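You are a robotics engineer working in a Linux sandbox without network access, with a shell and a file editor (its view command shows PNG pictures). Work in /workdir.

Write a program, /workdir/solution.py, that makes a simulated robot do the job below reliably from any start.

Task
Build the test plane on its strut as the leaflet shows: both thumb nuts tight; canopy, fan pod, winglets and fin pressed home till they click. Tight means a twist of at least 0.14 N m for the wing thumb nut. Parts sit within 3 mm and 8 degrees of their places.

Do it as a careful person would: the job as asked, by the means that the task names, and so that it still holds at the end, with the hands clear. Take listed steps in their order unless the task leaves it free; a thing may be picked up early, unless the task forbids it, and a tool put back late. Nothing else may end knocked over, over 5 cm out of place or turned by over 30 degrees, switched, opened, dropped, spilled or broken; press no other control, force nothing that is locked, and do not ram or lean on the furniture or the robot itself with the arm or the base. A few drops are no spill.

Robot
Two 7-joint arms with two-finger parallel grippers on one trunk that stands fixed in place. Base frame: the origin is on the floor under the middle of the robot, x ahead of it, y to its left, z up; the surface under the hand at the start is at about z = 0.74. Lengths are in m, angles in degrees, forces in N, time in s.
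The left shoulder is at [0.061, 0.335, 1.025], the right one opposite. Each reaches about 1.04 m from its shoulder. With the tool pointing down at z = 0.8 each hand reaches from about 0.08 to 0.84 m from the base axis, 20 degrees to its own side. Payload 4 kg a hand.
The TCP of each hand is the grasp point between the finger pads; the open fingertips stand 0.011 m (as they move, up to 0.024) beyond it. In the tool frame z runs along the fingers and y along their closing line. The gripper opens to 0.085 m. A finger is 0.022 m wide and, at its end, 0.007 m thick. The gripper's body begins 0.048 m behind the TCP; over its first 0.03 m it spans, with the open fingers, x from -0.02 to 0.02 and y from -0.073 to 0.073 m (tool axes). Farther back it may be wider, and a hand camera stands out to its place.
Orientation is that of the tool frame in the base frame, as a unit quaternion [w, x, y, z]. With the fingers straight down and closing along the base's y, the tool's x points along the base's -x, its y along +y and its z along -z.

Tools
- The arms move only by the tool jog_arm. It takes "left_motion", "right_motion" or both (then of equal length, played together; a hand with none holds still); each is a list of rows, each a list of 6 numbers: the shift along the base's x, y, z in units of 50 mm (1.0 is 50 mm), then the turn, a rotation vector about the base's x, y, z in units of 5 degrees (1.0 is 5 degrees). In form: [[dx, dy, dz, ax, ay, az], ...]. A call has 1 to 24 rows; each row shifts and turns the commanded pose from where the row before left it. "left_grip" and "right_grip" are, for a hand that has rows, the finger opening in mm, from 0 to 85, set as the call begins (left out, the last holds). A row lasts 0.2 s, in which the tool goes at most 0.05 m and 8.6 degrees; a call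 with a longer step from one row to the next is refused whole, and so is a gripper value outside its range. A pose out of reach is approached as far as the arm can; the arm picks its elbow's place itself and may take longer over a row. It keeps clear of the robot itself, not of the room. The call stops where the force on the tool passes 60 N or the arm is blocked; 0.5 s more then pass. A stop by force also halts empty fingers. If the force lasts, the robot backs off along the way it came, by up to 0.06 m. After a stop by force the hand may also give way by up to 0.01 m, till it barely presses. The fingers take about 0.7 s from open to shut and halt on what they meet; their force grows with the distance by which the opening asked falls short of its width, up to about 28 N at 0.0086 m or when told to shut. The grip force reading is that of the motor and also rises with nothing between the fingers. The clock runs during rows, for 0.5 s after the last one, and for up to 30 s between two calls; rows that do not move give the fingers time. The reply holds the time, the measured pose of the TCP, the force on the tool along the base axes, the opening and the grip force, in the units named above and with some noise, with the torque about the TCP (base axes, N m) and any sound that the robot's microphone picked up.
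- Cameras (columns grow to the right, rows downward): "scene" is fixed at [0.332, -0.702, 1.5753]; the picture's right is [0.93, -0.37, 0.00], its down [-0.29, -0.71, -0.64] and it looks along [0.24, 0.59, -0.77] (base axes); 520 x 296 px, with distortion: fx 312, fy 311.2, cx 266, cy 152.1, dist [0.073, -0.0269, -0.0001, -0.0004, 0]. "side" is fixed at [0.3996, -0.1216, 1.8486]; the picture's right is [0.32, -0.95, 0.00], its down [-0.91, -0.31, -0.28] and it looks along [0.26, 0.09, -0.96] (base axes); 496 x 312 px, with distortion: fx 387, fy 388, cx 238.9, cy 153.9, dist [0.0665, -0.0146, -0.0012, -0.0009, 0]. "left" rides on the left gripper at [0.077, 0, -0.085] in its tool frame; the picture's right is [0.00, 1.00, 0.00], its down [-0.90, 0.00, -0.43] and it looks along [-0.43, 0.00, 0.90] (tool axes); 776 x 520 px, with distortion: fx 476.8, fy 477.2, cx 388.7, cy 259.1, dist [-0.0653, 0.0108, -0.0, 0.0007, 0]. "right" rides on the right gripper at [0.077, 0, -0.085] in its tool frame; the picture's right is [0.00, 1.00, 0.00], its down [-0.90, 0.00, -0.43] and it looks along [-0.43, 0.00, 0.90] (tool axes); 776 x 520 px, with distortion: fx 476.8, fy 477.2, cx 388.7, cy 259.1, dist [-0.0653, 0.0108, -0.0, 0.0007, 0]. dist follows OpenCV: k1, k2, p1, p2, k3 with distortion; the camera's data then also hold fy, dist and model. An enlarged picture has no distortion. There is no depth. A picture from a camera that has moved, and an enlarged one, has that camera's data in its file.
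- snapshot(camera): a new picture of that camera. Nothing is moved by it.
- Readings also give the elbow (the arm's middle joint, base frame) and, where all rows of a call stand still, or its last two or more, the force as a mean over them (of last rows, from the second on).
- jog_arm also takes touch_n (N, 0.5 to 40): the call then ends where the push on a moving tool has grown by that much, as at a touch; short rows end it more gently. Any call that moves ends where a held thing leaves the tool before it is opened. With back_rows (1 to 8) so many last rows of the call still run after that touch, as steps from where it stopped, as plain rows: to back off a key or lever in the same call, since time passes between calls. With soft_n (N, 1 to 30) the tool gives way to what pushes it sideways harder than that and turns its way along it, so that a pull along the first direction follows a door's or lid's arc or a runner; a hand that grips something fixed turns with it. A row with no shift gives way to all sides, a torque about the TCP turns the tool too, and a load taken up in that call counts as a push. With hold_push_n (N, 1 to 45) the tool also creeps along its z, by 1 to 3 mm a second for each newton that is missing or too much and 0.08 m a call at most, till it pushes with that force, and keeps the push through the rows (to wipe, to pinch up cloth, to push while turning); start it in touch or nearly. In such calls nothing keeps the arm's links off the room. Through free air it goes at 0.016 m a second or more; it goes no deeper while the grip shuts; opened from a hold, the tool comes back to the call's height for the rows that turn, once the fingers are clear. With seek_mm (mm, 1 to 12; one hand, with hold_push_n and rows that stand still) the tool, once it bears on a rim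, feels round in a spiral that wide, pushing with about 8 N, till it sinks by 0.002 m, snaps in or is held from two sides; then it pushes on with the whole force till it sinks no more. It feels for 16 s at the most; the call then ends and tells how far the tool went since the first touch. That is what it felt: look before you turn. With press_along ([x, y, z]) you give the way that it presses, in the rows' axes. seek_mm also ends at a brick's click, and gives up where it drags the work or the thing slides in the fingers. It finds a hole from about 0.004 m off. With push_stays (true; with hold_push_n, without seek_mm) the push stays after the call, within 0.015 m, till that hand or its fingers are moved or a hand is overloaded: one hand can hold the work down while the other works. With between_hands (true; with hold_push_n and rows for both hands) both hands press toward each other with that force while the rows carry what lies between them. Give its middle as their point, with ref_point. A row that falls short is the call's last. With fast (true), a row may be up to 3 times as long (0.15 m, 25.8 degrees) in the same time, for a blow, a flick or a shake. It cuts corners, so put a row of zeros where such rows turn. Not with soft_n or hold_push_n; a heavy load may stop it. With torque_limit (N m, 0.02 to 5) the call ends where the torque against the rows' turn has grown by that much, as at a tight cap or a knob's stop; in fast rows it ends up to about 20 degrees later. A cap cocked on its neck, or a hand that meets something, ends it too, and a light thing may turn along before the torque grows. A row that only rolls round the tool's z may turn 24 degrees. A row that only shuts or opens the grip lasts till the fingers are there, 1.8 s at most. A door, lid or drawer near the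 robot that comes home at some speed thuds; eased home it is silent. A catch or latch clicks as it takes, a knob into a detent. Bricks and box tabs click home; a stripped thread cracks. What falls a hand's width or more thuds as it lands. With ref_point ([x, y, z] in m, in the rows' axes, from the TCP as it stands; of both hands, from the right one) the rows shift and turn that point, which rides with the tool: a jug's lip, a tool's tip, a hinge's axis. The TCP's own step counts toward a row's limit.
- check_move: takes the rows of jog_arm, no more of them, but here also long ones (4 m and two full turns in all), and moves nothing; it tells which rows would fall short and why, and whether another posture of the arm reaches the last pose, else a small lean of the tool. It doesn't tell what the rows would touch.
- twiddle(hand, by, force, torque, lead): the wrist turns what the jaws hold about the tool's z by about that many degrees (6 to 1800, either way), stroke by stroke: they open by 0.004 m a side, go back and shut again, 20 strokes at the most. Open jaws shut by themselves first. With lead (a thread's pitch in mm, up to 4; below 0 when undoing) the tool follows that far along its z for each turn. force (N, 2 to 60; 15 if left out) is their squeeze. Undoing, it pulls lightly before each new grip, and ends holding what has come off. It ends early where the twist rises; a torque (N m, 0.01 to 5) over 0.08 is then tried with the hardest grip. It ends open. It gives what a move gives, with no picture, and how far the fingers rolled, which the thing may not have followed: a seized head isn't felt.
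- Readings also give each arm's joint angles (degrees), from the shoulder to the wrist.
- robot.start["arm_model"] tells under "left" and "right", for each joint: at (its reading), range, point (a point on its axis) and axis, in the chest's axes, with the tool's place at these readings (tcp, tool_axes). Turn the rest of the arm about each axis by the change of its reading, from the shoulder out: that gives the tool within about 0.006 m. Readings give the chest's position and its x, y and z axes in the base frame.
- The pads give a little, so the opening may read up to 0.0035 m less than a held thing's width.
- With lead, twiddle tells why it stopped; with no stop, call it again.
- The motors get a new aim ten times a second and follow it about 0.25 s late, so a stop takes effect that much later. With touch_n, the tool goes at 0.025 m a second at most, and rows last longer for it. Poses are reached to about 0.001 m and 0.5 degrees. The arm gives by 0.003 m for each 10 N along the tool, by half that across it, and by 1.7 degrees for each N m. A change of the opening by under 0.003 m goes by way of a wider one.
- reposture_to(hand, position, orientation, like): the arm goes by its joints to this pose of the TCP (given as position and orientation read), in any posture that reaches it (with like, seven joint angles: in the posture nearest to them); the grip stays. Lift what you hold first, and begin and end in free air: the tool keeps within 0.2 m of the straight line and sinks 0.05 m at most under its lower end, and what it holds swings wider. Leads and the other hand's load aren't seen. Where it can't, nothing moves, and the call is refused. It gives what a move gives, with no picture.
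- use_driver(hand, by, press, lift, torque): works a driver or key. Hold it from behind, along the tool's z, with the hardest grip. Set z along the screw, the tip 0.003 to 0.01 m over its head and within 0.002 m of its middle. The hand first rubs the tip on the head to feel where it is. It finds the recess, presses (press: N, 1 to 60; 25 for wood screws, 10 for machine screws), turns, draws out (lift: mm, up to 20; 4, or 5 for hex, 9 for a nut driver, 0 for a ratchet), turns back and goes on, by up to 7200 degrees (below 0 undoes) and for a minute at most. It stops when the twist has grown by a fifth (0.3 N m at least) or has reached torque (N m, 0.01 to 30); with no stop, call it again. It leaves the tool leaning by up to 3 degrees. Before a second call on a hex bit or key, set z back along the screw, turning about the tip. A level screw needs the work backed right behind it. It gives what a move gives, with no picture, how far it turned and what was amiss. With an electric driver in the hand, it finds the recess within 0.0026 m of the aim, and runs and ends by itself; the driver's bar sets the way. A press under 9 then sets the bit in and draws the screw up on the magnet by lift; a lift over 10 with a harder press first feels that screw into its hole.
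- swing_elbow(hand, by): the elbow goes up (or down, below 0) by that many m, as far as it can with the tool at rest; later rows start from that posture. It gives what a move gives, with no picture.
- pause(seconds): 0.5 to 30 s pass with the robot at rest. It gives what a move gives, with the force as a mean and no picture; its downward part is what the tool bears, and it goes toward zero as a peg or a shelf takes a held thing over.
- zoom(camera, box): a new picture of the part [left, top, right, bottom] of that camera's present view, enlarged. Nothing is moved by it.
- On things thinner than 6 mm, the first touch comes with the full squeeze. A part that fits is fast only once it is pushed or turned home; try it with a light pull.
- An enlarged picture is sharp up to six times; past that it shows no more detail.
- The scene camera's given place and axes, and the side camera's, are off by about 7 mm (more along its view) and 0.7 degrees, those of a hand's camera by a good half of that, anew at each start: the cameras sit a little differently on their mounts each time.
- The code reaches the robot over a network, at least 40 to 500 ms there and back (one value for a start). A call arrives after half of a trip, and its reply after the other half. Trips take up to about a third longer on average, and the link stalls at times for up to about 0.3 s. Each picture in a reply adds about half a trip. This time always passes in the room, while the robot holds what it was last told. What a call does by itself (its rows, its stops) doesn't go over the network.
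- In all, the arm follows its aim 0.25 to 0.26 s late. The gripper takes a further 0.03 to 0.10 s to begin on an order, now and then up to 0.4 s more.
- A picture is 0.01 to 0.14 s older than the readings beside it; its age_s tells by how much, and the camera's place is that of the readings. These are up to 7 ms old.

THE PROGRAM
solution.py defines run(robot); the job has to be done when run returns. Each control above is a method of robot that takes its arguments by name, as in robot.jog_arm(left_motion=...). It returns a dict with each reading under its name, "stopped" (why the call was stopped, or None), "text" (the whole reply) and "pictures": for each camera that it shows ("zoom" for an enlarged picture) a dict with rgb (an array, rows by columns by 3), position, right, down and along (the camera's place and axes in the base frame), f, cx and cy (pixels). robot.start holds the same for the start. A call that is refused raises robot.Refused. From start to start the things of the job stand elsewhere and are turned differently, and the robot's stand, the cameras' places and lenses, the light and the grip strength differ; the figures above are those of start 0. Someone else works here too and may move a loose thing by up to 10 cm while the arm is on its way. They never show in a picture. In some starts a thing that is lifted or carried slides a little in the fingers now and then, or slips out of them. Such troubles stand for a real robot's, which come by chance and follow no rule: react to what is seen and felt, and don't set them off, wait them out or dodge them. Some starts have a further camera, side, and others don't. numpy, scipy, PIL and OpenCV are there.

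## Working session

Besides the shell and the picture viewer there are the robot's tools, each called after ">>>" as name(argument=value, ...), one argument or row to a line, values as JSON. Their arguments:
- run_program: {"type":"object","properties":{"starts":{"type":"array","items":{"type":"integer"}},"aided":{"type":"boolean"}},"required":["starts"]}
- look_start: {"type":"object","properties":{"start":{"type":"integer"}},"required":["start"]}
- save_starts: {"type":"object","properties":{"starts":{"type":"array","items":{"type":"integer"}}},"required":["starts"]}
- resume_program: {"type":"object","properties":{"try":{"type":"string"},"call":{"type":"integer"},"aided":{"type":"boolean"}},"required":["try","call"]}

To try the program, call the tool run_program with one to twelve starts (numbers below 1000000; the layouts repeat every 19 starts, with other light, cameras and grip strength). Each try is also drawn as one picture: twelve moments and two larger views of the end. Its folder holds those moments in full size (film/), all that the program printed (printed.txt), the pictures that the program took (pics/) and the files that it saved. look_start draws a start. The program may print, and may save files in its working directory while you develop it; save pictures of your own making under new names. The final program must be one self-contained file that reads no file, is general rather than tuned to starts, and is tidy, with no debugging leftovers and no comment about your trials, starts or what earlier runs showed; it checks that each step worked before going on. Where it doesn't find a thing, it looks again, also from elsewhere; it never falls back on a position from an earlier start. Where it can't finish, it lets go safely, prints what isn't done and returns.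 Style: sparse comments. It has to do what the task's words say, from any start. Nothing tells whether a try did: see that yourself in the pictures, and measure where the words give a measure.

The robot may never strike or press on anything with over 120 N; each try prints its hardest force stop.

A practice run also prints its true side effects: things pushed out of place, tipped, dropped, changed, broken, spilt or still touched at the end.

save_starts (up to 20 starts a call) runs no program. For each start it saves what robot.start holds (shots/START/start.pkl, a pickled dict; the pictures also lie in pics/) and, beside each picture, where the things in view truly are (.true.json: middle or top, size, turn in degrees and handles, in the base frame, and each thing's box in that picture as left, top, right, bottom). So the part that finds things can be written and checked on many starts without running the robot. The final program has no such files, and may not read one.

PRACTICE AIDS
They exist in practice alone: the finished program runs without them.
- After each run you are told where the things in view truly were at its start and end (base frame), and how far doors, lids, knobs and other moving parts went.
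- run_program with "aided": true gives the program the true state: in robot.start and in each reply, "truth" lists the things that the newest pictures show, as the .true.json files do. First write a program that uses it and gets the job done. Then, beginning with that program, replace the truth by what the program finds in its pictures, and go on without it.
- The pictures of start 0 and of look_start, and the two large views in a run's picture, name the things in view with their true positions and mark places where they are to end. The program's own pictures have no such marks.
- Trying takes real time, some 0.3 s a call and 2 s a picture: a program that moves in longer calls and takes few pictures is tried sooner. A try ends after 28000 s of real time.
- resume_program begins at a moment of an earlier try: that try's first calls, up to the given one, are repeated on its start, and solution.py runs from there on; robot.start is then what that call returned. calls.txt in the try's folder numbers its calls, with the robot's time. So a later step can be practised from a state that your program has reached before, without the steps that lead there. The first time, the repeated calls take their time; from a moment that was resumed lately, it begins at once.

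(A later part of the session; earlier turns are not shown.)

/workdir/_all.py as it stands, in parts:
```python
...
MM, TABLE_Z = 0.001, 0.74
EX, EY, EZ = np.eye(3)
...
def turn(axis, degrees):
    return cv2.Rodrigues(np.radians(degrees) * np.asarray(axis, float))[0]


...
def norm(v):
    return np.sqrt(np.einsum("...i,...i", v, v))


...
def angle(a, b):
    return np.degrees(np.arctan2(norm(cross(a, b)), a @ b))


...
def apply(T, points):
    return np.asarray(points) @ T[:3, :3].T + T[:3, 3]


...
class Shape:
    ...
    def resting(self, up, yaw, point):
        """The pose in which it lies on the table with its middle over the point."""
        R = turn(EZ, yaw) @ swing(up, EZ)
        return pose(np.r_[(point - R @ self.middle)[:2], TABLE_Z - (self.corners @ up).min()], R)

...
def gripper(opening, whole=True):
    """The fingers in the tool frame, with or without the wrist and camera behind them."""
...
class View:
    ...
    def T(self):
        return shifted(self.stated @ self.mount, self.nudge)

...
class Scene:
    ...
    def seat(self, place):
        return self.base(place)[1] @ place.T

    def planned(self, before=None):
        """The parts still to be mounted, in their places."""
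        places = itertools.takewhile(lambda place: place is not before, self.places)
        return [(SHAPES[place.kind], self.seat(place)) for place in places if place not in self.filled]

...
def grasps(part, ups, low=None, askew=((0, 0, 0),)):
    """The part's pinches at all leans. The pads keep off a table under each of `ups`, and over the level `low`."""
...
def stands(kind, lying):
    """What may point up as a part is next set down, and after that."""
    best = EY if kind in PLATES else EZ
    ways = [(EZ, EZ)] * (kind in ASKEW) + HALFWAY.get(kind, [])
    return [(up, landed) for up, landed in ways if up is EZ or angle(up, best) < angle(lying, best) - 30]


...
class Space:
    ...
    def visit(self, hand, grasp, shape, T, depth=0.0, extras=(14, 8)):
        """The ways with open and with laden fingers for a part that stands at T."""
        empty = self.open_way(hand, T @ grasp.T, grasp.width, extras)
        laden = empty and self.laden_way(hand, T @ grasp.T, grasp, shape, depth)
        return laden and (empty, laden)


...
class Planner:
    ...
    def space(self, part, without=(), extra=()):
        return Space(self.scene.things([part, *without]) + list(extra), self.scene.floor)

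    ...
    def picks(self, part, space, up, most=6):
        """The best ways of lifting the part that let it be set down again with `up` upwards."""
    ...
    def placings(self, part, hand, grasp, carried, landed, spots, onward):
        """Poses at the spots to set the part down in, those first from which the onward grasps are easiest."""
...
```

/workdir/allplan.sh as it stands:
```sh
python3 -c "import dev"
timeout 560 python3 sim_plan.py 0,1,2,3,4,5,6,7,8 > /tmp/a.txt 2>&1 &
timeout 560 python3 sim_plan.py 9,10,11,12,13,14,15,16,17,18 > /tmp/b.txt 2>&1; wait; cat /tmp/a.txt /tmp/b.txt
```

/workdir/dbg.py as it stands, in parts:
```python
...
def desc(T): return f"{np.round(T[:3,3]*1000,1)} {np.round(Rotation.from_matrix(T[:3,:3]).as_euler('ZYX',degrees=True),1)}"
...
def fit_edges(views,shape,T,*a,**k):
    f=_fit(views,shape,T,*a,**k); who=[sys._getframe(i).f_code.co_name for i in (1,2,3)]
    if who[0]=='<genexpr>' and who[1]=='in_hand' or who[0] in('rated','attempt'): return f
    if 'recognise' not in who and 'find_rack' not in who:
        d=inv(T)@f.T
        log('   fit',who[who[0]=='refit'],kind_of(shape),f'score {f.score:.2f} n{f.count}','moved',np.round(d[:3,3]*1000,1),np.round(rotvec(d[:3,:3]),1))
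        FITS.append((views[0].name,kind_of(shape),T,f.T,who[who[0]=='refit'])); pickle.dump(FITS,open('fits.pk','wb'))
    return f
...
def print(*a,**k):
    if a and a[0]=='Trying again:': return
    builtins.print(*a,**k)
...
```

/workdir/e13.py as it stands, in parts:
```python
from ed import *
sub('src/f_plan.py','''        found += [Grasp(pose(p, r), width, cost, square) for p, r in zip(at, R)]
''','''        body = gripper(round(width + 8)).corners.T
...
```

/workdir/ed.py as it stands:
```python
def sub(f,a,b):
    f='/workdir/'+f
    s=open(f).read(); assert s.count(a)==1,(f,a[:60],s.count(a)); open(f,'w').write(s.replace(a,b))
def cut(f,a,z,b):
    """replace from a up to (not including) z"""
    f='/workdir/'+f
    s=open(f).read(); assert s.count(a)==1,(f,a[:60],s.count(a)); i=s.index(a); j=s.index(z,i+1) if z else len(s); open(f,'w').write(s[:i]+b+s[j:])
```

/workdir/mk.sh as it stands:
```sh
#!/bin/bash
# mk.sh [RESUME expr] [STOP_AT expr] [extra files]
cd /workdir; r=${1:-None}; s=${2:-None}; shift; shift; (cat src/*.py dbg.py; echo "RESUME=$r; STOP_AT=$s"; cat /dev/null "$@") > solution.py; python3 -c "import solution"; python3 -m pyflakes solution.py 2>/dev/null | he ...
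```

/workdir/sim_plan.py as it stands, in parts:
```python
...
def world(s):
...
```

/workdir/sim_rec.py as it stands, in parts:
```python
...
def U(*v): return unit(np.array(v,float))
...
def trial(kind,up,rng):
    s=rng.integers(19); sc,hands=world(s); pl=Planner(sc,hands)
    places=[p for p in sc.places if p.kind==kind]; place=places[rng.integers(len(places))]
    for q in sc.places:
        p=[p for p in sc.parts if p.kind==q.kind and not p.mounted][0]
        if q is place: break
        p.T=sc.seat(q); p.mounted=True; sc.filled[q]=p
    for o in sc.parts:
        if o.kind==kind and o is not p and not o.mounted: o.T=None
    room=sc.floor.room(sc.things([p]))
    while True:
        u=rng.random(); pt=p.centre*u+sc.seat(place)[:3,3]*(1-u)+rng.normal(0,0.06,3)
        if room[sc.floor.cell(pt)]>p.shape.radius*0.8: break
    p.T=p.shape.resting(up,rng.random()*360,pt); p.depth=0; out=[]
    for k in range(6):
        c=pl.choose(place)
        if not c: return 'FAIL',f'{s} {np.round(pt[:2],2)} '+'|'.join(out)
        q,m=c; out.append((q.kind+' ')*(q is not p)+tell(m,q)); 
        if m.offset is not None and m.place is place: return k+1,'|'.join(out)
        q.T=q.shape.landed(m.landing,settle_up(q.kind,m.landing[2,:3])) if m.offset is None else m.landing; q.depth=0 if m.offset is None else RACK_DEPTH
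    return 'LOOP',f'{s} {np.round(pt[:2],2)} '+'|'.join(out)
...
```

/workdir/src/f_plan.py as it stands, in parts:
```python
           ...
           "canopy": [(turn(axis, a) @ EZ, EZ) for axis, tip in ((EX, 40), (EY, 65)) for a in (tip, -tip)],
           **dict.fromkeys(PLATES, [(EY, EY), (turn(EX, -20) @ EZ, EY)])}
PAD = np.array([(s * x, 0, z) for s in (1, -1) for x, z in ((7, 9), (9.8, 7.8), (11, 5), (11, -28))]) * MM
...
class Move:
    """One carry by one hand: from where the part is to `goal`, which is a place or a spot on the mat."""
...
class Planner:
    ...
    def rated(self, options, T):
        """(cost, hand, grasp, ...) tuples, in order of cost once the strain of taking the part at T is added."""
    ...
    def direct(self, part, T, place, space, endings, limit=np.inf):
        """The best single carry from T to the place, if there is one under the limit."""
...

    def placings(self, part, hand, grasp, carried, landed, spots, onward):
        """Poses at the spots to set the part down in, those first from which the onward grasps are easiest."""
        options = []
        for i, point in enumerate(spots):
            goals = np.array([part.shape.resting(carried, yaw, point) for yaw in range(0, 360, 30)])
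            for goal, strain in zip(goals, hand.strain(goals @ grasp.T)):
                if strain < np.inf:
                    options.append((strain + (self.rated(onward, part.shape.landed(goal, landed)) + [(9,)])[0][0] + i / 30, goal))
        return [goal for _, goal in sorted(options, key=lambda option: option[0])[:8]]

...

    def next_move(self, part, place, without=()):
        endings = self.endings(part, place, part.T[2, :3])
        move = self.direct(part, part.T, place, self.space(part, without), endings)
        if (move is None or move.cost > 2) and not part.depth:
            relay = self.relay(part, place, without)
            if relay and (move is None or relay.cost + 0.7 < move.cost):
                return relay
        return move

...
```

```bash
cd /workdir && cat > t1.py <<'E'
from sim_rec import *
rng=np.random.default_rng(1)
for kind,up in (('winglet',U(0,-1,0)),('fin',U(0,-1,0)),('thumb nut',U(0,0,-1))):
    sc,hands=world(9); pl=Planner(sc,hands)
    place=[p for p in sc.places if p.kind==kind][-1]
    for q in sc.places:
        if q is place: break
        o=[p for p in sc.parts if p.kind==q.kind and not p.mounted][0]
        o.T=sc.seat(q); o.mounted=True; sc.filled[q]=o
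    p=[p for p in sc.parts if p.kind==kind and not p.mounted][0]
    print(kind,desc(sc.plane))
    p.T=p.shape.resting(up,30,np.array([0.5,0,0.74])); p.depth=0
    for hi,ld in stands(kind,up)[:3]:
        g=grasps(p,[up,hi]); print(np.round(hi,2),len(g),[ (x.width,round(angle(x.T[:3,2],-up)),round(angle(x.T[:3,2],-hi))) for x in g][:30])
    sp=pl.space(p)
    for yaw in range(0,360,30):
        p.T=p.shape.resting(up,yaw,np.array([0.42,-0.1,0.74]))
        out=[]
        for hi,ld in stands(kind,up):
            pk_=pl.picks(p,sp,hi); n=0
            for cost,hand,grasp,pick in pk_:
                spots=list(pl.spots(p,hand,np.r_[0.5,0,0.74]))
                for goal in pl.placings(p,hand,grasp,hi,ld,spots,[]):
                    n+=bool(sp.visit(hand,grasp,p.shape,goal,extras=(14,)))
            out.append((len(pk_),n))
        print(yaw,out)
E
python3 t1.py
```

```text
winglet [625. 141. 820.] ypr [90.  0.  0.]
[0. 1. 0.] 0 []
[0.   0.34 0.94] 4 [(22, 65, 50), (22, 60, 55), (22, 50, 64), (22, 45, 68)]
0 [(0, 0), (0, 0)]
30 [(0, 0), (0, 0)]
60 [(0, 0), (0, 0)]
90 [(0, 0), (0, 0)]
120 [(0, 0), (0, 0)]
150 [(0, 0), (2, 0)]
180 [(0, 0), (2, 0)]
210 [(0, 0), (1, 0)]
240 [(0, 0), (0, 0)]
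270 [(0, 0), (0, 0)]
300 [(0, 0), (2, 0)]
330 [(0, 0), (4, 0)]
fin [625. 141. 820.] ypr [90.  0.  0.]
[0. 1. 0.] 0 []
[0.   0.34 0.94] 7 [(29, 65, 47), (29, 60, 52), (29, 55, 57), (29, 50, 62), (29, 50, 62), (29, 45, 66), (29, 40, 71)]
0 [(0, 0), (2, 0)]
30 [(0, 0), (0, 0)]
60 [(0, 0), (0, 0)]
90 [(0, 0), (0, 0)]
120 [(0, 0), (0, 0)]
150 [(0, 0), (3, 0)]
180 [(0, 0), (3, 0)]
210 [(0, 0), (3, 0)]
240 [(0, 0), (1, 0)]
270 [(0, 0), (0, 0)]
300 [(0, 0), (5, 4)]
330 [(0, 0), (5, 1)]
thumb nut [625. 141. 820.] ypr [90.  0.  0.]
[0. 0. 1.] 0 []
[1. 0. 0.] 12 [(19.7, 65, 25), (19.7, 60, 30), (19.7, 55, 35), (19.7, 50, 40), (19.7, 50, 40), (19.7, 45, 45), (19.7, 45, 45), (19.7, 40, 50), (19.7, 40, 50), (19.7, 35, 55), (19.7, 30, 60), (19.7, 25, 65)]
[0.87 0.5  0.  ] 12 [(19.7, 65, 25), (19.7, 60, 30), (19.7, 55, 35), (19.7, 50, 40), (19.7, 50, 40), (19.7, 45, 45), (19.7, 45, 45), (19.7, 40, 50), (19.7, 40, 50), (19.7, 35, 55), (19.7, 30, 60), (19.7, 25, 65)]
0 [(0, 0), (4, 1), (4, 2), (6, 8), (6, 5), (0, 0), (0, 0), (1, 0), (2, 0), (3, 1), (6, 5), (6, 1), (5, 0)]
30 [(0, 0), (5, 0), (4, 1), (4, 2), (6, 8), (6, 5), (0, 0), (0, 0), (1, 0), (2, 0), (3, 1), (6, 5), (6, 1)]
60 [(0, 0), (6, 1), (5, 0), (4, 1), (4, 2), (6, 8), (6, 5), (0, 0), (0, 0), (1, 0), (2, 0), (3, 1), (6, 5)]
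90 [(0, 0), (6, 5), (6, 1), (5, 0), (4, 1), (4, 2), (6, 8), (6, 5), (0, 0), (0, 0), (1, 0), (2, 0), (3, 1)]
120 [(0, 0), (3, 1), (6, 5), (6, 1), (5, 0), (4, 1), (4, 2), (6, 8), (6, 5), (0, 0), (0, 0), (1, 0), (2, 0)]
150 [(0, 0), (2, 0), (3, 1), (6, 5), (6, 5), (5, 0), (4, 1), (4, 2), (6, 8), (6, 5), (0, 0), (0, 0), (1, 0)]
180 [(0, 0), (1, 0), (2, 0), (3, 1), (6, 5), (6, 5), (5, 0), (4, 1), (4, 2), (6, 8), (6, 5), (0, 0), (0, 0)]
210 [(0, 0), (0, 0), (1, 0), (2, 0), (3, 1), (6, 5), (6, 5), (5, 0), (4, 1), (4, 2), (6, 8), (6, 5), (0, 0)]
240 [(0, 0), (0, 0), (0, 0), (1, 0), (2, 0), (3, 1), (6, 5), (6, 5), (5, 0), (4, 1), (4, 2), (6, 8), (6, 5)]
270 [(0, 0), (6, 5), (0, 0), (0, 0), (1, 0), (2, 0), (3, 1), (6, 5), (6, 5), (5, 0), (4, 1), (4, 2), (6, 8)]
300 [(0, 0), (6, 8), (6, 5), (0, 0), (0, 0), (1, 0), (2, 0), (3, 1), (6, 5), (6, 5), (5, 0), (4, 1), (4, 2)]
330 [(0, 0), (4, 2), (6, 8), (6, 5), (0, 0), (0, 0), (1, 0), (2, 0), (3, 1), (6, 5), (6, 1), (5, 0), (4, 1)]
```

```bash
cd /workdir && cat > t1.py <<'E'
from sim_rec import *
rng=np.random.default_rng(1)
for kind,up in (('winglet',U(0,-1,0)),('fin',U(0,-1,0))):
    sc,hands=world(9); pl=Planner(sc,hands)
    place=[p for p in sc.places if p.kind==kind][-1]
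    for q in sc.places:
        if q is place: break
        o=[p for p in sc.parts if p.kind==q.kind and not p.mounted][0]
        o.T=sc.seat(q); o.mounted=True; sc.filled[q]=o
    p=[p for p in sc.parts if p.kind==kind and not p.mounted][0]
    p.T=p.shape.resting(up,30,np.array([0.5,0,0.74])); p.depth=0
    sp=pl.space(p)
    for tip in (10,20,30):
      hi=turn(EX,-tip)@EZ
      for g in grasps(p,[up,hi]):
        goal=p.shape.resting(hi,0,np.array([0.42,-0.1,0.74])); T=goal@g.T; T0=p.T@g.T
        print(kind,tip,g.width,round(angle(T0[:3,2],-EZ)),round(angle(T[:3,2],-EZ)),np.round(g.T[:3,3]*1000,1),[round((apply(X,gripper(round(g.width+e)).corners)[:,2].min()-0.74)*1000,1) for X in (T0,T) for e in (0,8,14)])
E
python3 t1.py
```

```text
winglet 10 22 65 42 [-15.9 -17.4  40. ] [np.float64(-0.2), np.float64(0.0), np.float64(0.3), np.float64(6.9), np.float64(5.8), np.float64(5.0)]
winglet 10 22 60 46 [-15.7 -18.9  39.4] [np.float64(0.3), np.float64(0.6), np.float64(0.9), np.float64(6.2), np.float64(5.0), np.float64(4.3)]
winglet 10 22 55 50 [-15.4 -20.1  38.7] [np.float64(0.7), np.float64(1.0), np.float64(1.3), np.float64(5.6), np.float64(4.4), np.float64(3.6)]
winglet 10 22 50 54 [-15.  -21.2  38. ] [np.float64(0.7), np.float64(1.0), np.float64(1.4), np.float64(5.1), np.float64(3.8), np.float64(3.0)]
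winglet 10 22 50 54 [-15.  -21.2  38. ] [np.float64(0.7), np.float64(1.0), np.float64(1.4), np.float64(5.1), np.float64(3.8), np.float64(3.0)]
winglet 10 22 45 59 [-14.7 -22.1  37.1] [np.float64(0.7), np.float64(1.0), np.float64(1.4), np.float64(4.7), np.float64(3.4), np.float64(2.5)]
winglet 10 22 40 63 [-14.3 -22.9  36.2] [np.float64(0.7), np.float64(1.1), np.float64(1.5), np.float64(4.4), np.float64(3.0), np.float64(2.1)]
winglet 10 22 35 68 [-13.9 -23.4  35.2] [np.float64(0.7), np.float64(1.1), np.float64(1.6), np.float64(4.1), np.float64(2.8), np.float64(1.9)]
winglet 10 25 65 42 [-14.  -17.4  35.6] [np.float64(-0.2), np.float64(0.1), np.float64(0.3), np.float64(2.2), np.float64(1.1), np.float64(0.4)]
winglet 10 25 60 46 [-13.9 -18.7  35.3] [np.float64(0.3), np.float64(0.6), np.float64(0.9), np.float64(1.7), np.float64(0.6), np.float64(-0.1)]
winglet 10 25 55 50 [-13.7 -20.   34.8] [np.float64(0.7), np.float64(1.0), np.float64(1.4), np.float64(1.3), np.float64(0.1), np.float64(-0.6)]
winglet 20 22 65 50 [-15.9 -17.4  40. ] [np.float64(-0.2), np.float64(0.0), np.float64(0.3), np.float64(3.2), np.float64(2.0), np.float64(1.3)]
winglet 20 22 60 55 [-15.7 -18.9  39.4] [np.float64(0.3), np.float64(0.6), np.float64(0.9), np.float64(2.6), np.float64(1.4), np.float64(0.7)]
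winglet 20 22 50 64 [-15.  -21.2  38. ] [np.float64(0.7), np.float64(1.0), np.float64(1.4), np.float64(1.8), np.float64(0.6), np.float64(-0.3)]
winglet 20 22 45 68 [-14.7 -22.1  37.1] [np.float64(0.7), np.float64(1.0), np.float64(1.4), np.float64(1.6), np.float64(0.3), np.float64(-0.6)]
fin 10 29 65 38 [-12.1 -17.3  58.3] [np.float64(-0.2), np.float64(0.1), np.float64(0.5), np.float64(25.9), np.float64(25.5), np.float64(25.4)]
fin 10 29 60 42 [-12.  -18.6  57.7] [np.float64(0.3), np.float64(0.7), np.float64(1.1), np.float64(25.6), np.float64(25.2), np.float64(25.0)]
fin 10 29 55 47 [-11.8 -19.9  57. ] [np.float64(0.7), np.float64(1.1), np.float64(1.6), np.float64(25.2), np.float64(24.7), np.float64(24.5)]
fin 10 29 50 52 [-11.6 -20.9  56.2] [np.float64(0.7), np.float64(1.2), np.float64(1.7), np.float64(24.6), np.float64(24.1), np.float64(23.8)]
fin 10 29 50 52 [-11.6 -20.9  56.2] [np.float64(0.7), np.float64(1.2), np.float64(1.7), np.float64(24.6), np.float64(24.1), np.float64(23.8)]
fin 10 29 45 57 [-11.4 -21.8  55.3] [np.float64(0.7), np.float64(1.2), np.float64(1.8), np.float64(19.6), np.float64(19.6), np.float64(19.6)]
fin 10 29 45 57 [-11.4 -21.8  55.3] [np.float64(0.7), np.float64(1.2), np.float64(1.8), np.float64(24.2), np.float64(23.6), np.float64(23.3)]
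fin 10 29 40 61 [-11.1 -22.6  54.4] [np.float64(0.7), np.float64(1.3), np.float64(1.9), np.float64(8.8), np.float64(8.8), np.float64(8.8)]
fin 10 29 40 61 [-11.1 -22.6  54.4] [np.float64(0.7), np.float64(1.3), np.float64(1.9), np.float64(23.8), np.float64(23.2), np.float64(22.8)]
fin 10 29 35 66 [-10.9 -23.1  53.4] [np.float64(0.7), np.float64(1.3), np.float64(1.9), np.float64(23.6), np.float64(22.9), np.float64(22.5)]
fin 10 29 30 71 [-10.6 -23.4  52.3] [np.float64(0.7), np.float64(1.3), np.float64(2.0), np.float64(17.2), np.float64(17.2), np.float64(17.2)]
fin 20 29 65 47 [-12.1 -17.3  58.3] [np.float64(-0.2), np.float64(0.1), np.float64(0.5), np.float64(21.9), np.float64(21.5), np.float64(21.3)]
fin 20 29 60 52 [-12.  -18.6  57.7] [np.float64(0.3), np.float64(0.7), np.float64(1.1), np.float64(21.3), np.float64(20.8), np.float64(20.6)]
fin 20 29 55 57 [-11.8 -19.9  57. ] [np.float64(0.7), np.float64(1.1), np.float64(1.6), np.float64(15.6), np.float64(15.6), np.float64(15.6)]
fin 20 29 50 62 [-11.6 -20.9  56.2] [np.float64(0.7), np.float64(1.2), np.float64(1.7), np.float64(4.7), np.float64(4.7), np.float64(4.7)]
fin 20 29 50 62 [-11.6 -20.9  56.2] [np.float64(0.7), np.float64(1.2), np.float64(1.7), np.float64(20.5), np.float64(19.9), np.float64(19.5)]
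fin 20 29 45 66 [-11.4 -21.8  55.3] [np.float64(0.7), np.float64(1.2), np.float64(1.8), np.float64(20.2), np.float64(19.6), np.float64(19.2)]
fin 20 29 40 71 [-11.1 -22.6  54.4] [np.float64(0.7), np.float64(1.3), np.float64(1.9), np.float64(13.2), np.float64(13.2), np.float64(13.2)]
fin 30 29 65 57 [-12.1 -17.3  58.3] [np.float64(-0.2), np.float64(0.1), np.float64(0.5), np.float64(10.8), np.float64(10.8), np.float64(10.8)]
fin 30 29 50 71 [-11.6 -20.9  56.2] [np.float64(0.7), np.float64(1.2), np.float64(1.7), np.float64(8.3), np.float64(8.3), np.float64(8.3)]
```

```bash
cd /workdir && python3 - <<'E'
from ed import *
sub('src/f_plan.py','(turn(EX, -20) @ EZ, EY)','(turn(EX, -12) @ EZ, EY)')
cut('src/f_plan.py','    def placings(','    def next_move(','''    def placings(self, part, space, hand, grasp, carried, landed, spots, onward=()):
        """Poses at the spots to set the part down in, with their ways; those first that ease the onward grasps."""
        options = []
        for i, point in enumerate(spots):
            goals = np.array([part.shape.resting(carried, yaw, point) for yaw in range(0, 360, 30)])
            for goal, strain in zip(goals, hand.strain(goals @ grasp.T)):
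                if strain < np.inf:
                    options.append((strain + (self.rated(onward, part.shape.landed(goal, landed)) + [(9,)])[0][0] + i / 30, goal))
        for _, goal in sorted(options, key=lambda option: option[0])[:8]:
            put = space.visit(hand, grasp, part.shape, goal, extras=(14,))
            if put:
                yield goal, put

    def relay(self, part, place, without=()):
        """A carry to a spot on the mat from which the part gets to its place, or at least nearer to that."""
        space, later = self.space(part, without), self.space(part, without, self.scene.planned(place))
        shape, lying, fallback = part.shape, part.T[2, :3], None
        spots = {hand: list(self.spots(part, hand, np.r_[0.5, self.scene.seat(place)[1, 3] / 2, TABLE_Z])) for hand in self.hands}
        rest = max(part.stances, key=lambda up: up @ lying)
        for up, landed in stands(part.kind, lying) + [(lying, rest)] * int(angle(lying, EZ) > 30):
            picks = [] if fallback and up is lying else self.picks(part, space, up)
            endings = picks and self.endings(part, place, landed)
            turns = [(3 + g.cost, hand, g, *stand) for stand in stands(part.kind, landed) if picks and landed is not EZ
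                     for g in grasps(part, [landed, stand[0]]) for hand in self.hands]
            for onward, (cost, hand, grasp, pick) in itertools.product(filter(None, (endings[:60], turns)), picks):
                for goal, put in self.placings(part, space, hand, grasp, up if grasp.square else lying, landed, spots[hand], onward):
                    move = Move(hand, grasp, pick, goal, put, cost - pick[0].cost - pick[1].cost)
                    move.landing = shape.landed(goal, landed)
                    if onward is turns:
                        costs = (c for c, h, g, *stand in self.rated(turns, move.landing)[:6] if later.visit(h, g, shape, move.landing)
                                 and any(self.placings(part, later, h, g, *stand, spots[h])))
                    else:
                        costs = (m.cost for m in [self.direct(part, move.landing, place, later, endings)] if m)
                    for more in costs:
                        move.cost += more
                        return move
                    if angle(lying, landed) > 30 or norm(goal[:3, 3] - part.T[:3, 3]) > 0.1:
                        fallback = fallback or move
        if fallback:
            fallback.cost += 9
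        return fallback

''')
sub('sim_rec.py','place=places[rng.integers(len(places))]',"place=places[-1 if kind=='winglet' else rng.integers(len(places))]")
E
python3 -c "import dev"; (timeout 550 python3 sim_rec.py "thumb nut,canopy" 6 v > /tmp/a.txt 2>&1 &  timeout 550 python3 sim_rec.py "winglet,fin,fan pod" 6 v > /tmp/b.txt 2>&1; wait; cat /tmp/a.txt /tmp/b.txt)
```

```text
thumb nut [1. 0. 0.] [2, 2, 2, 3, 2, 2] 4s
     2 l>relay w16 35/35 c5.2|l w20 50/40 c1.8
     2 r>relay w20 0/0 c1.8|r w20 50/40 c1.8
     2 l>relay w18 40/40 c4.9|l w20 45/45 c1.8
     3 l>relay w15 33/33 c12.3|l>relay w20 0/0 c1.9|r w20 50/40 c1.9
     2 r>relay w20 33/33 c5.2|l w20 50/40 c1.8
     2 r>relay w20 25/25 c4.2|r w20 40/50 c1.8
thumb nut [ 0.  0. -1.] [3, 4, 'FAIL', 'FAIL', 'FAIL', 2] 8s
     3 l>relay w20 25/25 c9.8|r>relay w20 50/40 c4.1|l w20 50/40 c1.8
     4 r>relay w20 0/0 c9.0|r>relay w20 45/45 c10.6|r>relay w20 0/0 c1.8|r w20 50/40 c1.8
     FAIL 18 [0.7  0.11] l>relay w20 20/20 c9.8
     FAIL 5 [0.73 0.13] 
     FAIL 8 [ 0.68 -0.01] r>relay w19 31/31 c11.5
     2 r>relay w20 35/55 c3.4|l w20 20/70 c2.1
canopy [0. 1. 0.] ['LOOP', 'LOOP', 'FAIL', 'FAIL', 'FAIL', 'LOOP'] 78s
     LOOP 8 [0.52 0.18] l>relay w23 0/0 c10.0|r>relay w23 3/3 c10.3|r>relay w23 3/3 c10.1|r>relay w23 3/3 c10.3|r>relay w23 3/3 c10.1|r>relay w23 3/3 c10.3
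     LOOP 9 [0.55 0.03] l>relay w23 5/5 c10.2|l>relay w23 6/6 c10.2|l>relay w23 3/3 c10.1|l>relay w23 6/6 c10.2|l>relay w23 3/3 c10.1|l>relay w23 6/6 c10.2
     FAIL 2 [0.65 0.66] l>relay w23 0/0 c10.0
     FAIL 8 [0.56 0.19] l>relay w23 0/0 c10.4*
     FAIL 6 [ 0.53 -0.18] r>relay w23 0/0 c10.0
     LOOP 1 [0.54 0.13] r>relay w23 5/5 c10.2|r>relay w23 3/3 c10.1|r>relay w23 6/6 c10.3|r>relay w23 3/3 c10.1|r>relay w23 6/6 c10.3|r>relay w23 3/3 c10.1
canopy [ 0.  0. -1.] [3, 2, 3, 3, 2, 3] 1s
     3 l>relay w38 0/0 c3.9|l>relay w38 45/70 c2.0|r w38 10/10 c0.4
     2 r>relay w38 45/70 c4.4|l w38 0/0 c0.0
     3 l>relay w38 0/0 c3.9|r>relay w38 50/65 c1.7|l w38 0/0 c0.0
     3 l>relay w38 0/0 c4.3*|l>relay w38 45/70 c2.0|r w38 10/10 c0.4
     2 r>relay w38 45/70 c1.8|l w38 0/0 c0.1
     3 l>relay w38 0/0 c3.9|r>relay w38 45/70 c1.7|l w38 0/0 c0.0
winglet [0. 1. 0.] ['LOOP', 'FAIL', 2, 'FAIL', 'FAIL', 'FAIL'] 2s
     LOOP 8 [ 0.68 -0.3 ] r>relay w22 0/0 c9.7|l>relay w22 0/0 c9.8|l>relay w22 0/0 c9.7|l>relay w22 0/0 c9.8|l>relay w22 0/0 c9.7|l>relay w22 0/0 c9.8
     FAIL 9 [0.58 0.06] 
     2 r>relay w25 45/45 c5.9|l w22 50/45 c2.9
     FAIL 4 [ 0.58 -0.23] 
     FAIL 15 [ 0.69 -0.24] 
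     FAIL 4 [ 0.5  -0.17] 
winglet [ 0. -1.  0.] ['LOOP', 'FAIL', 'FAIL', 'FAIL', 'FAIL', 'LOOP'] 3s
     LOOP 8 [ 0.68 -0.3 ] r>relay w22 0/0 c5.3|l>relay w22 35/70 c11.3|l>relay w22 0/0 c9.7|l>relay w22 0/0 c9.8|l>relay w22 0/0 c9.7|l>relay w22 0/0 c9.8
     FAIL 9 [0.58 0.06] 
     FAIL 9 [ 0.75 -0.04] 
     FAIL 4 [ 0.58 -0.23] 
     FAIL 15 [ 0.69 -0.24] 
     LOOP 4 [ 0.5  -0.17] r>relay w22 10/10 c5.5|r>relay w22 0/0 c5.2|r>relay w22 0/0 c5.2|r>relay w22 0/0 c5.2|r>relay w22 0/0 c5.2|r>relay w22 0/0 c5.2
fin [0. 1. 0.] [2, 1, 2, 2, 'FAIL', 'FAIL'] 1s
     2 r>relay w29 0/0 c3.6|l w29 50/42 c2.9
     1 l w29 45/47 c2.7
     2 r>relay w29 0/0 c3.5|l w29 45/47 c2.8
     2 r>relay w29 0/0 c3.9|l w29 30/61 c2.8
     FAIL 0 [ 0.61 -0.11] 
     FAIL 13 [ 0.6  -0.45] 
fin [ 0. -1.  0.] [2, 2, 3, 2, 'FAIL', 'LOOP'] 1s
     2 r>relay w29 40/63 c5.1|l w29 50/42 c2.9
     2 r>relay w29 40/63 c5.4|l w29 25/66 c2.9
     3 r>relay w29 0/0 c5.1|r>relay w29 35/68 c4.9|l w29 45/47 c2.8
     2 r>relay w29 40/63 c5.0|l w29 20/71 c2.9
     FAIL 0 [ 0.61 -0.11] 
     LOOP 13 [ 0.6  -0.45] r>relay w29 0/0 c5.4|r>relay w29 0/0 c5.4|r>relay w29 0/0 c5.4|r>relay w29 0/0 c5.4|r>relay w29 0/0 c5.4|r>relay w29 0/0 c5.4
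fan pod [0.  0.9 0.4] [1, 2, 1, 1, 2, 1] 1s
     1 l w41 50/15 c1.7
     2 l>relay w41 5/60 c1.0|l w30 0/0 c0.0
     1 r w41 10/55 c1.8
     1 l w41 15/50 c2.0
     2 l>relay w50 27/27 c4.1|l w41 53/15 c1.8
     1 l w41 30/35 c1.8
fan pod [1. 0. 0.] [2, 'FAIL', 2, 2, 1, 'FAIL'] 1s
     2 r>relay w30 0/0 c1.8|l w30 30/60 c1.8
     FAIL 9 [0.57 0.25] 
     2 r>relay w30 30/60 c1.2|r w30 0/0 c0.0
     2 r>relay w42 36/36 c4.8*|l w30 25/65 c1.9
     1 l w30 45/45 c1.8
     FAIL 11 [ 0.58 -0.04] 
fan pod [ 0.  0. -1.] [3, 4, 3, 5, 3, 2] 2s
     3 r>relay w30 0/0 c4.0|r>relay w41 33/50 c3.6|l w41 50/40 c2.1
     4 l>relay w41 0/0 c4.1|l>relay w41 23/60 c10.5|r>relay w41 0/0 c2.3|l w41 53/30 c2.0
     3 r>relay w41 40/50 c5.3|l>relay w41 20/70 c1.6|r w30 0/0 c0.1
     5 r>relay w30 40/40 c5.5|l>relay w41 33/50 c10.7|r>relay w41 0/0 c2.7|l>relay w41 23/60 c1.4|l w30 0/0 c0.0
     3 r>relay w30 0/0 c4.0|l>relay w41 33/50 c3.6|r w41 50/40 c2.1
     2 l>relay w41 40/50 c4.0|r w41 45/45 c2.2
```

```bash
cd /workdir && ./allplan.sh 2>&1 | cut -c1-260; ./mk.sh None None
```

```text
bash: line 152: ./allplan.sh: Permission denied
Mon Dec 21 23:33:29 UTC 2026
```

```bash
cd /workdir && bash allplan.sh 2>&1 | cut -c1-260
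```

```text
0 13s servo r>relay w12 30/30 c1.2 | fan pod r>relay w50 0/0 c1.3 skew | tailplane r w40 15/15 c1.6 | winglet r w22 27/27 c1.8
1 12s receiver r>relay w23 0/0 c1.5 skew | tailplane l w40 20/20 c1.7 | fan pod r>relay w30 0/0 c0.0 | thumb nut r>relay w20 15/15 c0.5 | winglet r w22 27/27 c1.8
2 8s canopy l>relay w38 14/14 c1.9 skew | thumb nut l>relay w20 15/15 c0.5
3 8s thumb nut l>relay w20 0/0 c0.0 | winglet r w4 35/35 c1.6
4 13s receiver r w24 35/35 c1.9 | servo r>relay w32 10/10 c1.5 | tailplane l>relay w40 0/0 c0.6 | thumb nut r>relay w20 0/0 c0.0 | fan pod r>relay w30 0/0 c0.1
5 6s nose weight r>relay w22 10/10 c1.0* | battery r>relay w44 10/10 c0.8 | receiver r>relay w14 5/5 c0.6 | winglet r w22 30/30 c2.0
6 6s tailplane l>relay w40 0/0 c0.6 | winglet r w22 27/27 c1.8
7 20s servo r>relay w12 40/40 c1.9* | tailplane l>relay w40 10/10 c0.3 | thumb nut r>relay w20 0/0 c0.0 | winglet r w22 25/25 c1.8
8 6s nose weight r>relay w24 30/30 c2.3 skew | tailplane l>relay w40 23/0 c1.6 | winglet l w4 30/30 c1.7
9 7s nose weight r>relay w22 0/0 c0.2
10 19s winglet l w4 30/30 c1.7
11 7s fan pod r>relay w30 10/10 c0.3 | winglet l w4 30/30 c1.7
12 4s battery r w23 30/30 c1.5 | winglet r w22 30/30 c2.0
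13 12s thumb nut r>relay w20 0/0 c0.0
14 9s battery r>relay w44 15/15 c2.2* | receiver r>relay w14 0/0 c0.4 | winglet r w4 35/35 c1.6
15 9s servo r>relay w32 15/15 c1.7 | thumb nut r>relay w20 0/0 c0.4 | winglet r w22 27/27 c1.8 | fan pod r>relay w41 15/15 c0.8
16 18s servo r>relay w11 14/14 c4.3 skew | fan pod r>relay w35 10/10 c1.3 skew | winglet r w22 27/27 c1.8
17 3s winglet r w22 27/27 c1.8
18 9s thumb nut l>relay w20 0/0 c0.0 | winglet l w4 30/30 c1.7
```

>>> run_program(
  starts=[38,42,44,47],
)

```text
start 38: the program ran to its end; ended at 86 s after 38 calls; force stops 0; side effects: none; picture: runs/027_start38/film.png
truly, at the start (base frame, m): nose weight middle [0.581, -0.482, 0.751], turned 27.0 degrees; flight battery middle [0.765, -0.431, 0.755], turned -153.0 degrees; receiver middle [0.858, -0.317, 0.755], turned -164.0 degrees; tail servo middle [0.728, -0.216, 0.755], turned 81.0 degrees; tail servo middle [0.529, -0.205, 0.755], turned -107.0 degrees; main wing middle [0.518, 0.138, 0.752], turned -100.0 degrees; tailplane middle [0.559, 0.302, 0.742], turned -66.0 degrees; aerial middle [0.765, -0.285, 0.776], turned -90.0 degrees; canopy middle [0.795, 0.069, 0.752], turned -122.0 degrees; fan pod middle [0.726, -0.135, 0.763], turned 46.0 degrees; tail fin middle [0.635, -0.287, 0.779], turned -90.0 degrees; wing thumb nut middle [0.589, 0.039, 0.746], turned 68.0 degrees; wing thumb nut middle [0.566, -0.365, 0.746], turned -115.0 degrees; winglet middle [0.68, -0.289, 0.77], turned -90.0 degrees; winglet middle [0.723, -0.289, 0.77], turned -90.0 degrees
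truly, at the end (base frame, m): nose weight middle [0.581, -0.482, 0.751], turned 27.0 degrees; flight battery middle [0.765, -0.431, 0.755], turned -153.0 degrees; receiver middle [0.858, -0.317, 0.755], turned -164.0 degrees; tail servo middle [0.728, -0.216, 0.755], turned 81.0 degrees; tail servo middle [0.529, -0.205, 0.755], turned -107.0 degrees; main wing middle [0.518, 0.138, 0.752], turned -100.0 degrees; tailplane middle [0.559, 0.302, 0.742], turned -66.0 degrees; aerial middle [0.765, -0.285, 0.776], turned -90.0 degrees; canopy middle [0.795, 0.069, 0.752], turned -122.0 degrees; fan pod middle [0.726, -0.135, 0.763], turned 46.0 degrees; tail fin middle [0.635, -0.287, 0.779], turned -90.0 degrees; wing thumb nut middle [0.589, 0.039, 0.746], turned 68.0 degrees; wing thumb nut middle [0.566, -0.365, 0.746], turned -115.0 degrees; winglet middle [0.68, -0.289, 0.77], turned -90.0 degrees; winglet middle [0.723, -0.289, 0.77], turned -90.0 degrees; leaflet middle [0.963, -0.045, 0.873], turned -89.0 degrees

    try: _run(robot)
         ~~~~^^^^^^^
  File "solution.py", line 2100, in run
    builder.survey()
    ~~~~~~~~~~~~~~^^
  File "solution.py", line 1696, in survey
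    scene.find_racked(part, self.wide_views)
    ~~~~~~~~~~~~~~~~~^^^^^^^^^^^^^^^^^^^^^^^
  File "solution.py", line 1064, in find_racked
    fit = fit_edges(seen, part.shape, T, IN_RACK, [2, 1.5, 1], others)
  File "solution.py", line 2151, in fit_edges
    FITS.append((views[0].name,kind_of(shape),T,f.T,who[who[0]=='refit'])); pickle.dump(FITS,open('fits.pk','wb'))
                 ~~~~~^^^
IndexError: list index out of range

sim time 85.8 calls 38 pictures 14 cpu 18

start 42: the program ran to its end; ended at 95 s after 40 calls; force stops 0; side effects: none; picture: runs/027_start42/film.png
truly, at the start (base frame, m): nose weight middle [0.446, -0.179, 0.751], turned 57.0 degrees; flight battery middle [0.49, -0.522, 0.755], turned 28.0 degrees; receiver middle [0.7, -0.283, 0.755], turned -97.0 degrees; tail servo middle [0.817, -0.436, 0.755], turned 69.0 degrees; tail servo middle [0.483, -0.239, 0.755], turned 88.0 degrees; main wing middle [0.625, 0.155, 0.766], turned -90.0 degrees; tailplane middle [0.674, 0.285, 0.742], turned -89.0 degrees; aerial middle [0.715, -0.385, 0.776], turned -90.0 degrees; canopy middle [0.44, 0.038, 0.752], turned -39.0 degrees; fan pod middle [0.523, -0.055, 0.763], turned -112.0 degrees; tail fin middle [0.585, -0.387, 0.779], turned -90.0 degrees; wing thumb nut middle [0.537, -0.124, 0.746], turned -143.0 degrees; wing thumb nut middle [0.714, -0.005, 0.746], turned 172.0 degrees; winglet middle [0.63, -0.388, 0.77], turned -90.0 degrees; winglet middle [0.673, -0.388, 0.77], turned -90.0 degrees
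truly, at the end (base frame, m): nose weight middle [0.446, -0.179, 0.751], turned 57.0 degrees; flight battery middle [0.49, -0.522, 0.755], turned 28.0 degrees; receiver middle [0.7, -0.283, 0.755], turned -97.0 degrees; tail servo middle [0.817, -0.436, 0.755], turned 69.0 degrees; tail servo middle [0.483, -0.239, 0.755], turned 88.0 degrees; main wing middle [0.625, 0.155, 0.766], turned -90.0 degrees; tailplane middle [0.674, 0.285, 0.742], turned -89.0 degrees; aerial middle [0.715, -0.385, 0.776], turned -90.0 degrees; canopy middle [0.44, 0.038, 0.752], turned -39.0 degrees; fan pod middle [0.523, -0.055, 0.763], turned -112.0 degrees; tail fin middle [0.585, -0.387, 0.779], turned -90.0 degrees; wing thumb nut middle [0.537, -0.124, 0.746], turned -143.0 degrees; winglet middle [0.63, -0.388, 0.77], turned -90.0 degrees; winglet middle [0.673, -0.388, 0.77], turned -90.0 degrees; leaflet middle [0.879, -0.14, 0.873], turned -91.0 degrees

    try: _run(robot)
         ~~~~^^^^^^^
  File "solution.py", line 2100, in run
    builder.survey()
    ~~~~~~~~~~~~~~^^
  File "solution.py", line 1696, in survey
    scene.find_racked(part, self.wide_views)
    ~~~~~~~~~~~~~~~~~^^^^^^^^^^^^^^^^^^^^^^^
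  File "solution.py", line 1064, in find_racked
    fit = fit_edges(seen, part.shape, T, IN_RACK, [2, 1.5, 1], others)
  File "solution.py", line 2151, in fit_edges
    FITS.append((views[0].name,kind_of(shape),T,f.T,who[who[0]=='refit'])); pickle.dump(FITS,open('fits.pk','wb'))
                 ~~~~~^^^
IndexError: list index out of range

sim time 94.2 calls 40 pictures 14 cpu 19

start 44: the program ran to its end; ended at 84 s after 38 calls; force stops 0; side effects: none; picture: runs/027_start44/film.png
truly, at the start (base frame, m): nose weight middle [0.402, -0.315, 0.751], turned 10.0 degrees; flight battery middle [0.525, -0.148, 0.755], turned 48.0 degrees; receiver middle [0.675, -0.426, 0.755], turned 171.0 degrees; tail servo middle [0.513, -0.315, 0.755], turned 91.0 degrees; tail servo middle [0.709, -0.56, 0.755], turned -45.0 degrees; main wing middle [0.508, 0.074, 0.752], turned -164.0 degrees; tailplane middle [0.632, 0.334, 0.742], turned -103.0 degrees; aerial middle [0.765, -0.335, 0.776], turned -90.0 degrees; canopy middle [0.559, -0.233, 0.752], turned -176.0 degrees; fan pod middle [0.52, -0.397, 0.763], turned -130.0 degrees; tail fin middle [0.635, -0.337, 0.779], turned -90.0 degrees; wing thumb nut middle [0.596, -0.122, 0.746], turned -11.0 degrees; wing thumb nut middle [0.778, -0.253, 0.746], turned 36.0 degrees; winglet middle [0.68, -0.338, 0.77], turned -90.0 degrees; winglet middle [0.723, -0.338, 0.77], turned -90.0 degrees
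truly, at the end (base frame, m): nose weight middle [0.402, -0.315, 0.751], turned 10.0 degrees; flight battery middle [0.525, -0.148, 0.755], turned 48.0 degrees; receiver middle [0.675, -0.426, 0.755], turned 171.0 degrees; tail servo middle [0.513, -0.315, 0.755], turned 91.0 degrees; tail servo middle [0.709, -0.56, 0.755], turned -45.0 degrees; main wing middle [0.508, 0.074, 0.752], turned -164.0 degrees; tailplane middle [0.632, 0.334, 0.742], turned -103.0 degrees; aerial middle [0.765, -0.335, 0.776], turned -90.0 degrees; canopy middle [0.559, -0.233, 0.752], turned -176.0 degrees; fan pod middle [0.52, -0.397, 0.763], turned -130.0 degrees; tail fin middle [0.635, -0.337, 0.779], turned -90.0 degrees; wing thumb nut middle [0.596, -0.122, 0.746], turned -11.0 degrees; wing thumb nut middle [0.778, -0.253, 0.746], turned 36.0 degrees; winglet middle [0.68, -0.338, 0.77], turned -90.0 degrees; winglet middle [0.723, -0.338, 0.77], turned -90.0 degrees; leaflet middle [0.882, 0.036, 0.873], turned -92.0 degrees

    try: _run(robot)
         ~~~~^^^^^^^
  File "solution.py", line 2100, in run
    builder.survey()
    ~~~~~~~~~~~~~~^^
  File "solution.py", line 1696, in survey
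    scene.find_racked(part, self.wide_views)
    ~~~~~~~~~~~~~~~~~^^^^^^^^^^^^^^^^^^^^^^^
  File "solution.py", line 1064, in find_racked
    fit = fit_edges(seen, part.shape, T, IN_RACK, [2, 1.5, 1], others)
  File "solution.py", line 2151, in fit_edges
    FITS.append((views[0].name,kind_of(shape),T,f.T,who[who[0]=='refit'])); pickle.dump(FITS,open('fits.pk','wb'))
                 ~~~~~^^^
IndexError: list index out of range

sim time 83.9 calls 38 pictures 14 cpu 18

start 47: the program ran to its end; ended at 84 s after 38 calls; force stops 0; side effects: none; picture: runs/027_start47/film.png
truly, at the start (base frame, m): nose weight middle [0.66, -0.319, 0.751], turned 7.0 degrees; flight battery middle [0.727, -0.011, 0.755], turned -115.0 degrees; receiver middle [0.578, -0.312, 0.755], turned -128.0 degrees; tail servo middle [0.762, -0.196, 0.755], turned -129.0 degrees; tail servo middle [0.37, 0.013, 0.755], turned -72.0 degrees; main wing middle [0.625, 0.405, 0.766], turned -90.0 degrees; tailplane middle [0.649, 0.544, 0.742], turned -117.0 degrees; aerial middle [0.715, -0.135, 0.776], turned -90.0 degrees; canopy middle [0.479, 0.024, 0.752], turned -33.0 degrees; fan pod middle [0.516, 0.248, 0.763], turned -57.0 degrees; tail fin middle [0.585, -0.137, 0.779], turned -90.0 degrees; wing thumb nut middle [0.373, -0.139, 0.746], turned -109.0 degrees; wing thumb nut middle [0.728, 0.196, 0.746], turned 90.0 degrees; winglet middle [0.63, -0.139, 0.77], turned -90.0 degrees; winglet middle [0.673, -0.139, 0.77], turned -90.0 degrees
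truly, at the end (base frame, m): nose weight middle [0.66, -0.319, 0.751], turned 7.0 degrees; flight battery middle [0.727, -0.011, 0.755], turned -115.0 degrees; receiver middle [0.578, -0.312, 0.755], turned -128.0 degrees; tail servo middle [0.762, -0.196, 0.755], turned -129.0 degrees; tail servo middle [0.37, 0.013, 0.755], turned -72.0 degrees; main wing middle [0.625, 0.405, 0.766], turned -90.0 degrees; tailplane middle [0.649, 0.544, 0.742], turned -117.0 degrees; aerial middle [0.715, -0.135, 0.776], turned -90.0 degrees; canopy middle [0.479, 0.024, 0.752], turned -33.0 degrees; fan pod middle [0.516, 0.248, 0.763], turned -57.0 degrees; tail fin middle [0.585, -0.137, 0.779], turned -90.0 degrees; wing thumb nut middle [0.373, -0.139, 0.746], turned -109.0 degrees; wing thumb nut middle [0.728, 0.196, 0.746], turned 90.0 degrees; winglet middle [0.63, -0.139, 0.77], turned -90.0 degrees; winglet middle [0.673, -0.139, 0.77], turned -90.0 degrees; leaflet middle [0.897, 0.144, 0.873], turned -87.0 degrees

    try: _run(robot)
         ~~~~^^^^^^^
  File "solution.py", line 2100, in run
    builder.survey()
    ~~~~~~~~~~~~~~^^
  File "solution.py", line 1696, in survey
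    scene.find_racked(part, self.wide_views)
    ~~~~~~~~~~~~~~~~~^^^^^^^^^^^^^^^^^^^^^^^
  File "solution.py", line 1064, in find_racked
    fit = fit_edges(seen, part.shape, T, IN_RACK, [2, 1.5, 1], others)
  File "solution.py", line 2151, in fit_edges
    FITS.append((views[0].name,kind_of(shape),T,f.T,who[who[0]=='refit'])); pickle.dump(FITS,open('fits.pk','wb'))
                 ~~~~~^^^
IndexError: list index out of range

sim time 83.3 calls 38 pictures 14 cpu 18
```

```bash
cd /workdir && python3 - <<'E'
from ed import *
sub('dbg.py',"if 'recognise' not in who and 'find_rack' not in who:","if 'recognise' not in who and 'find_rack' not in who and len(views):")
E
./mk.sh None None
```

```text
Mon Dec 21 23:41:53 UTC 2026
```

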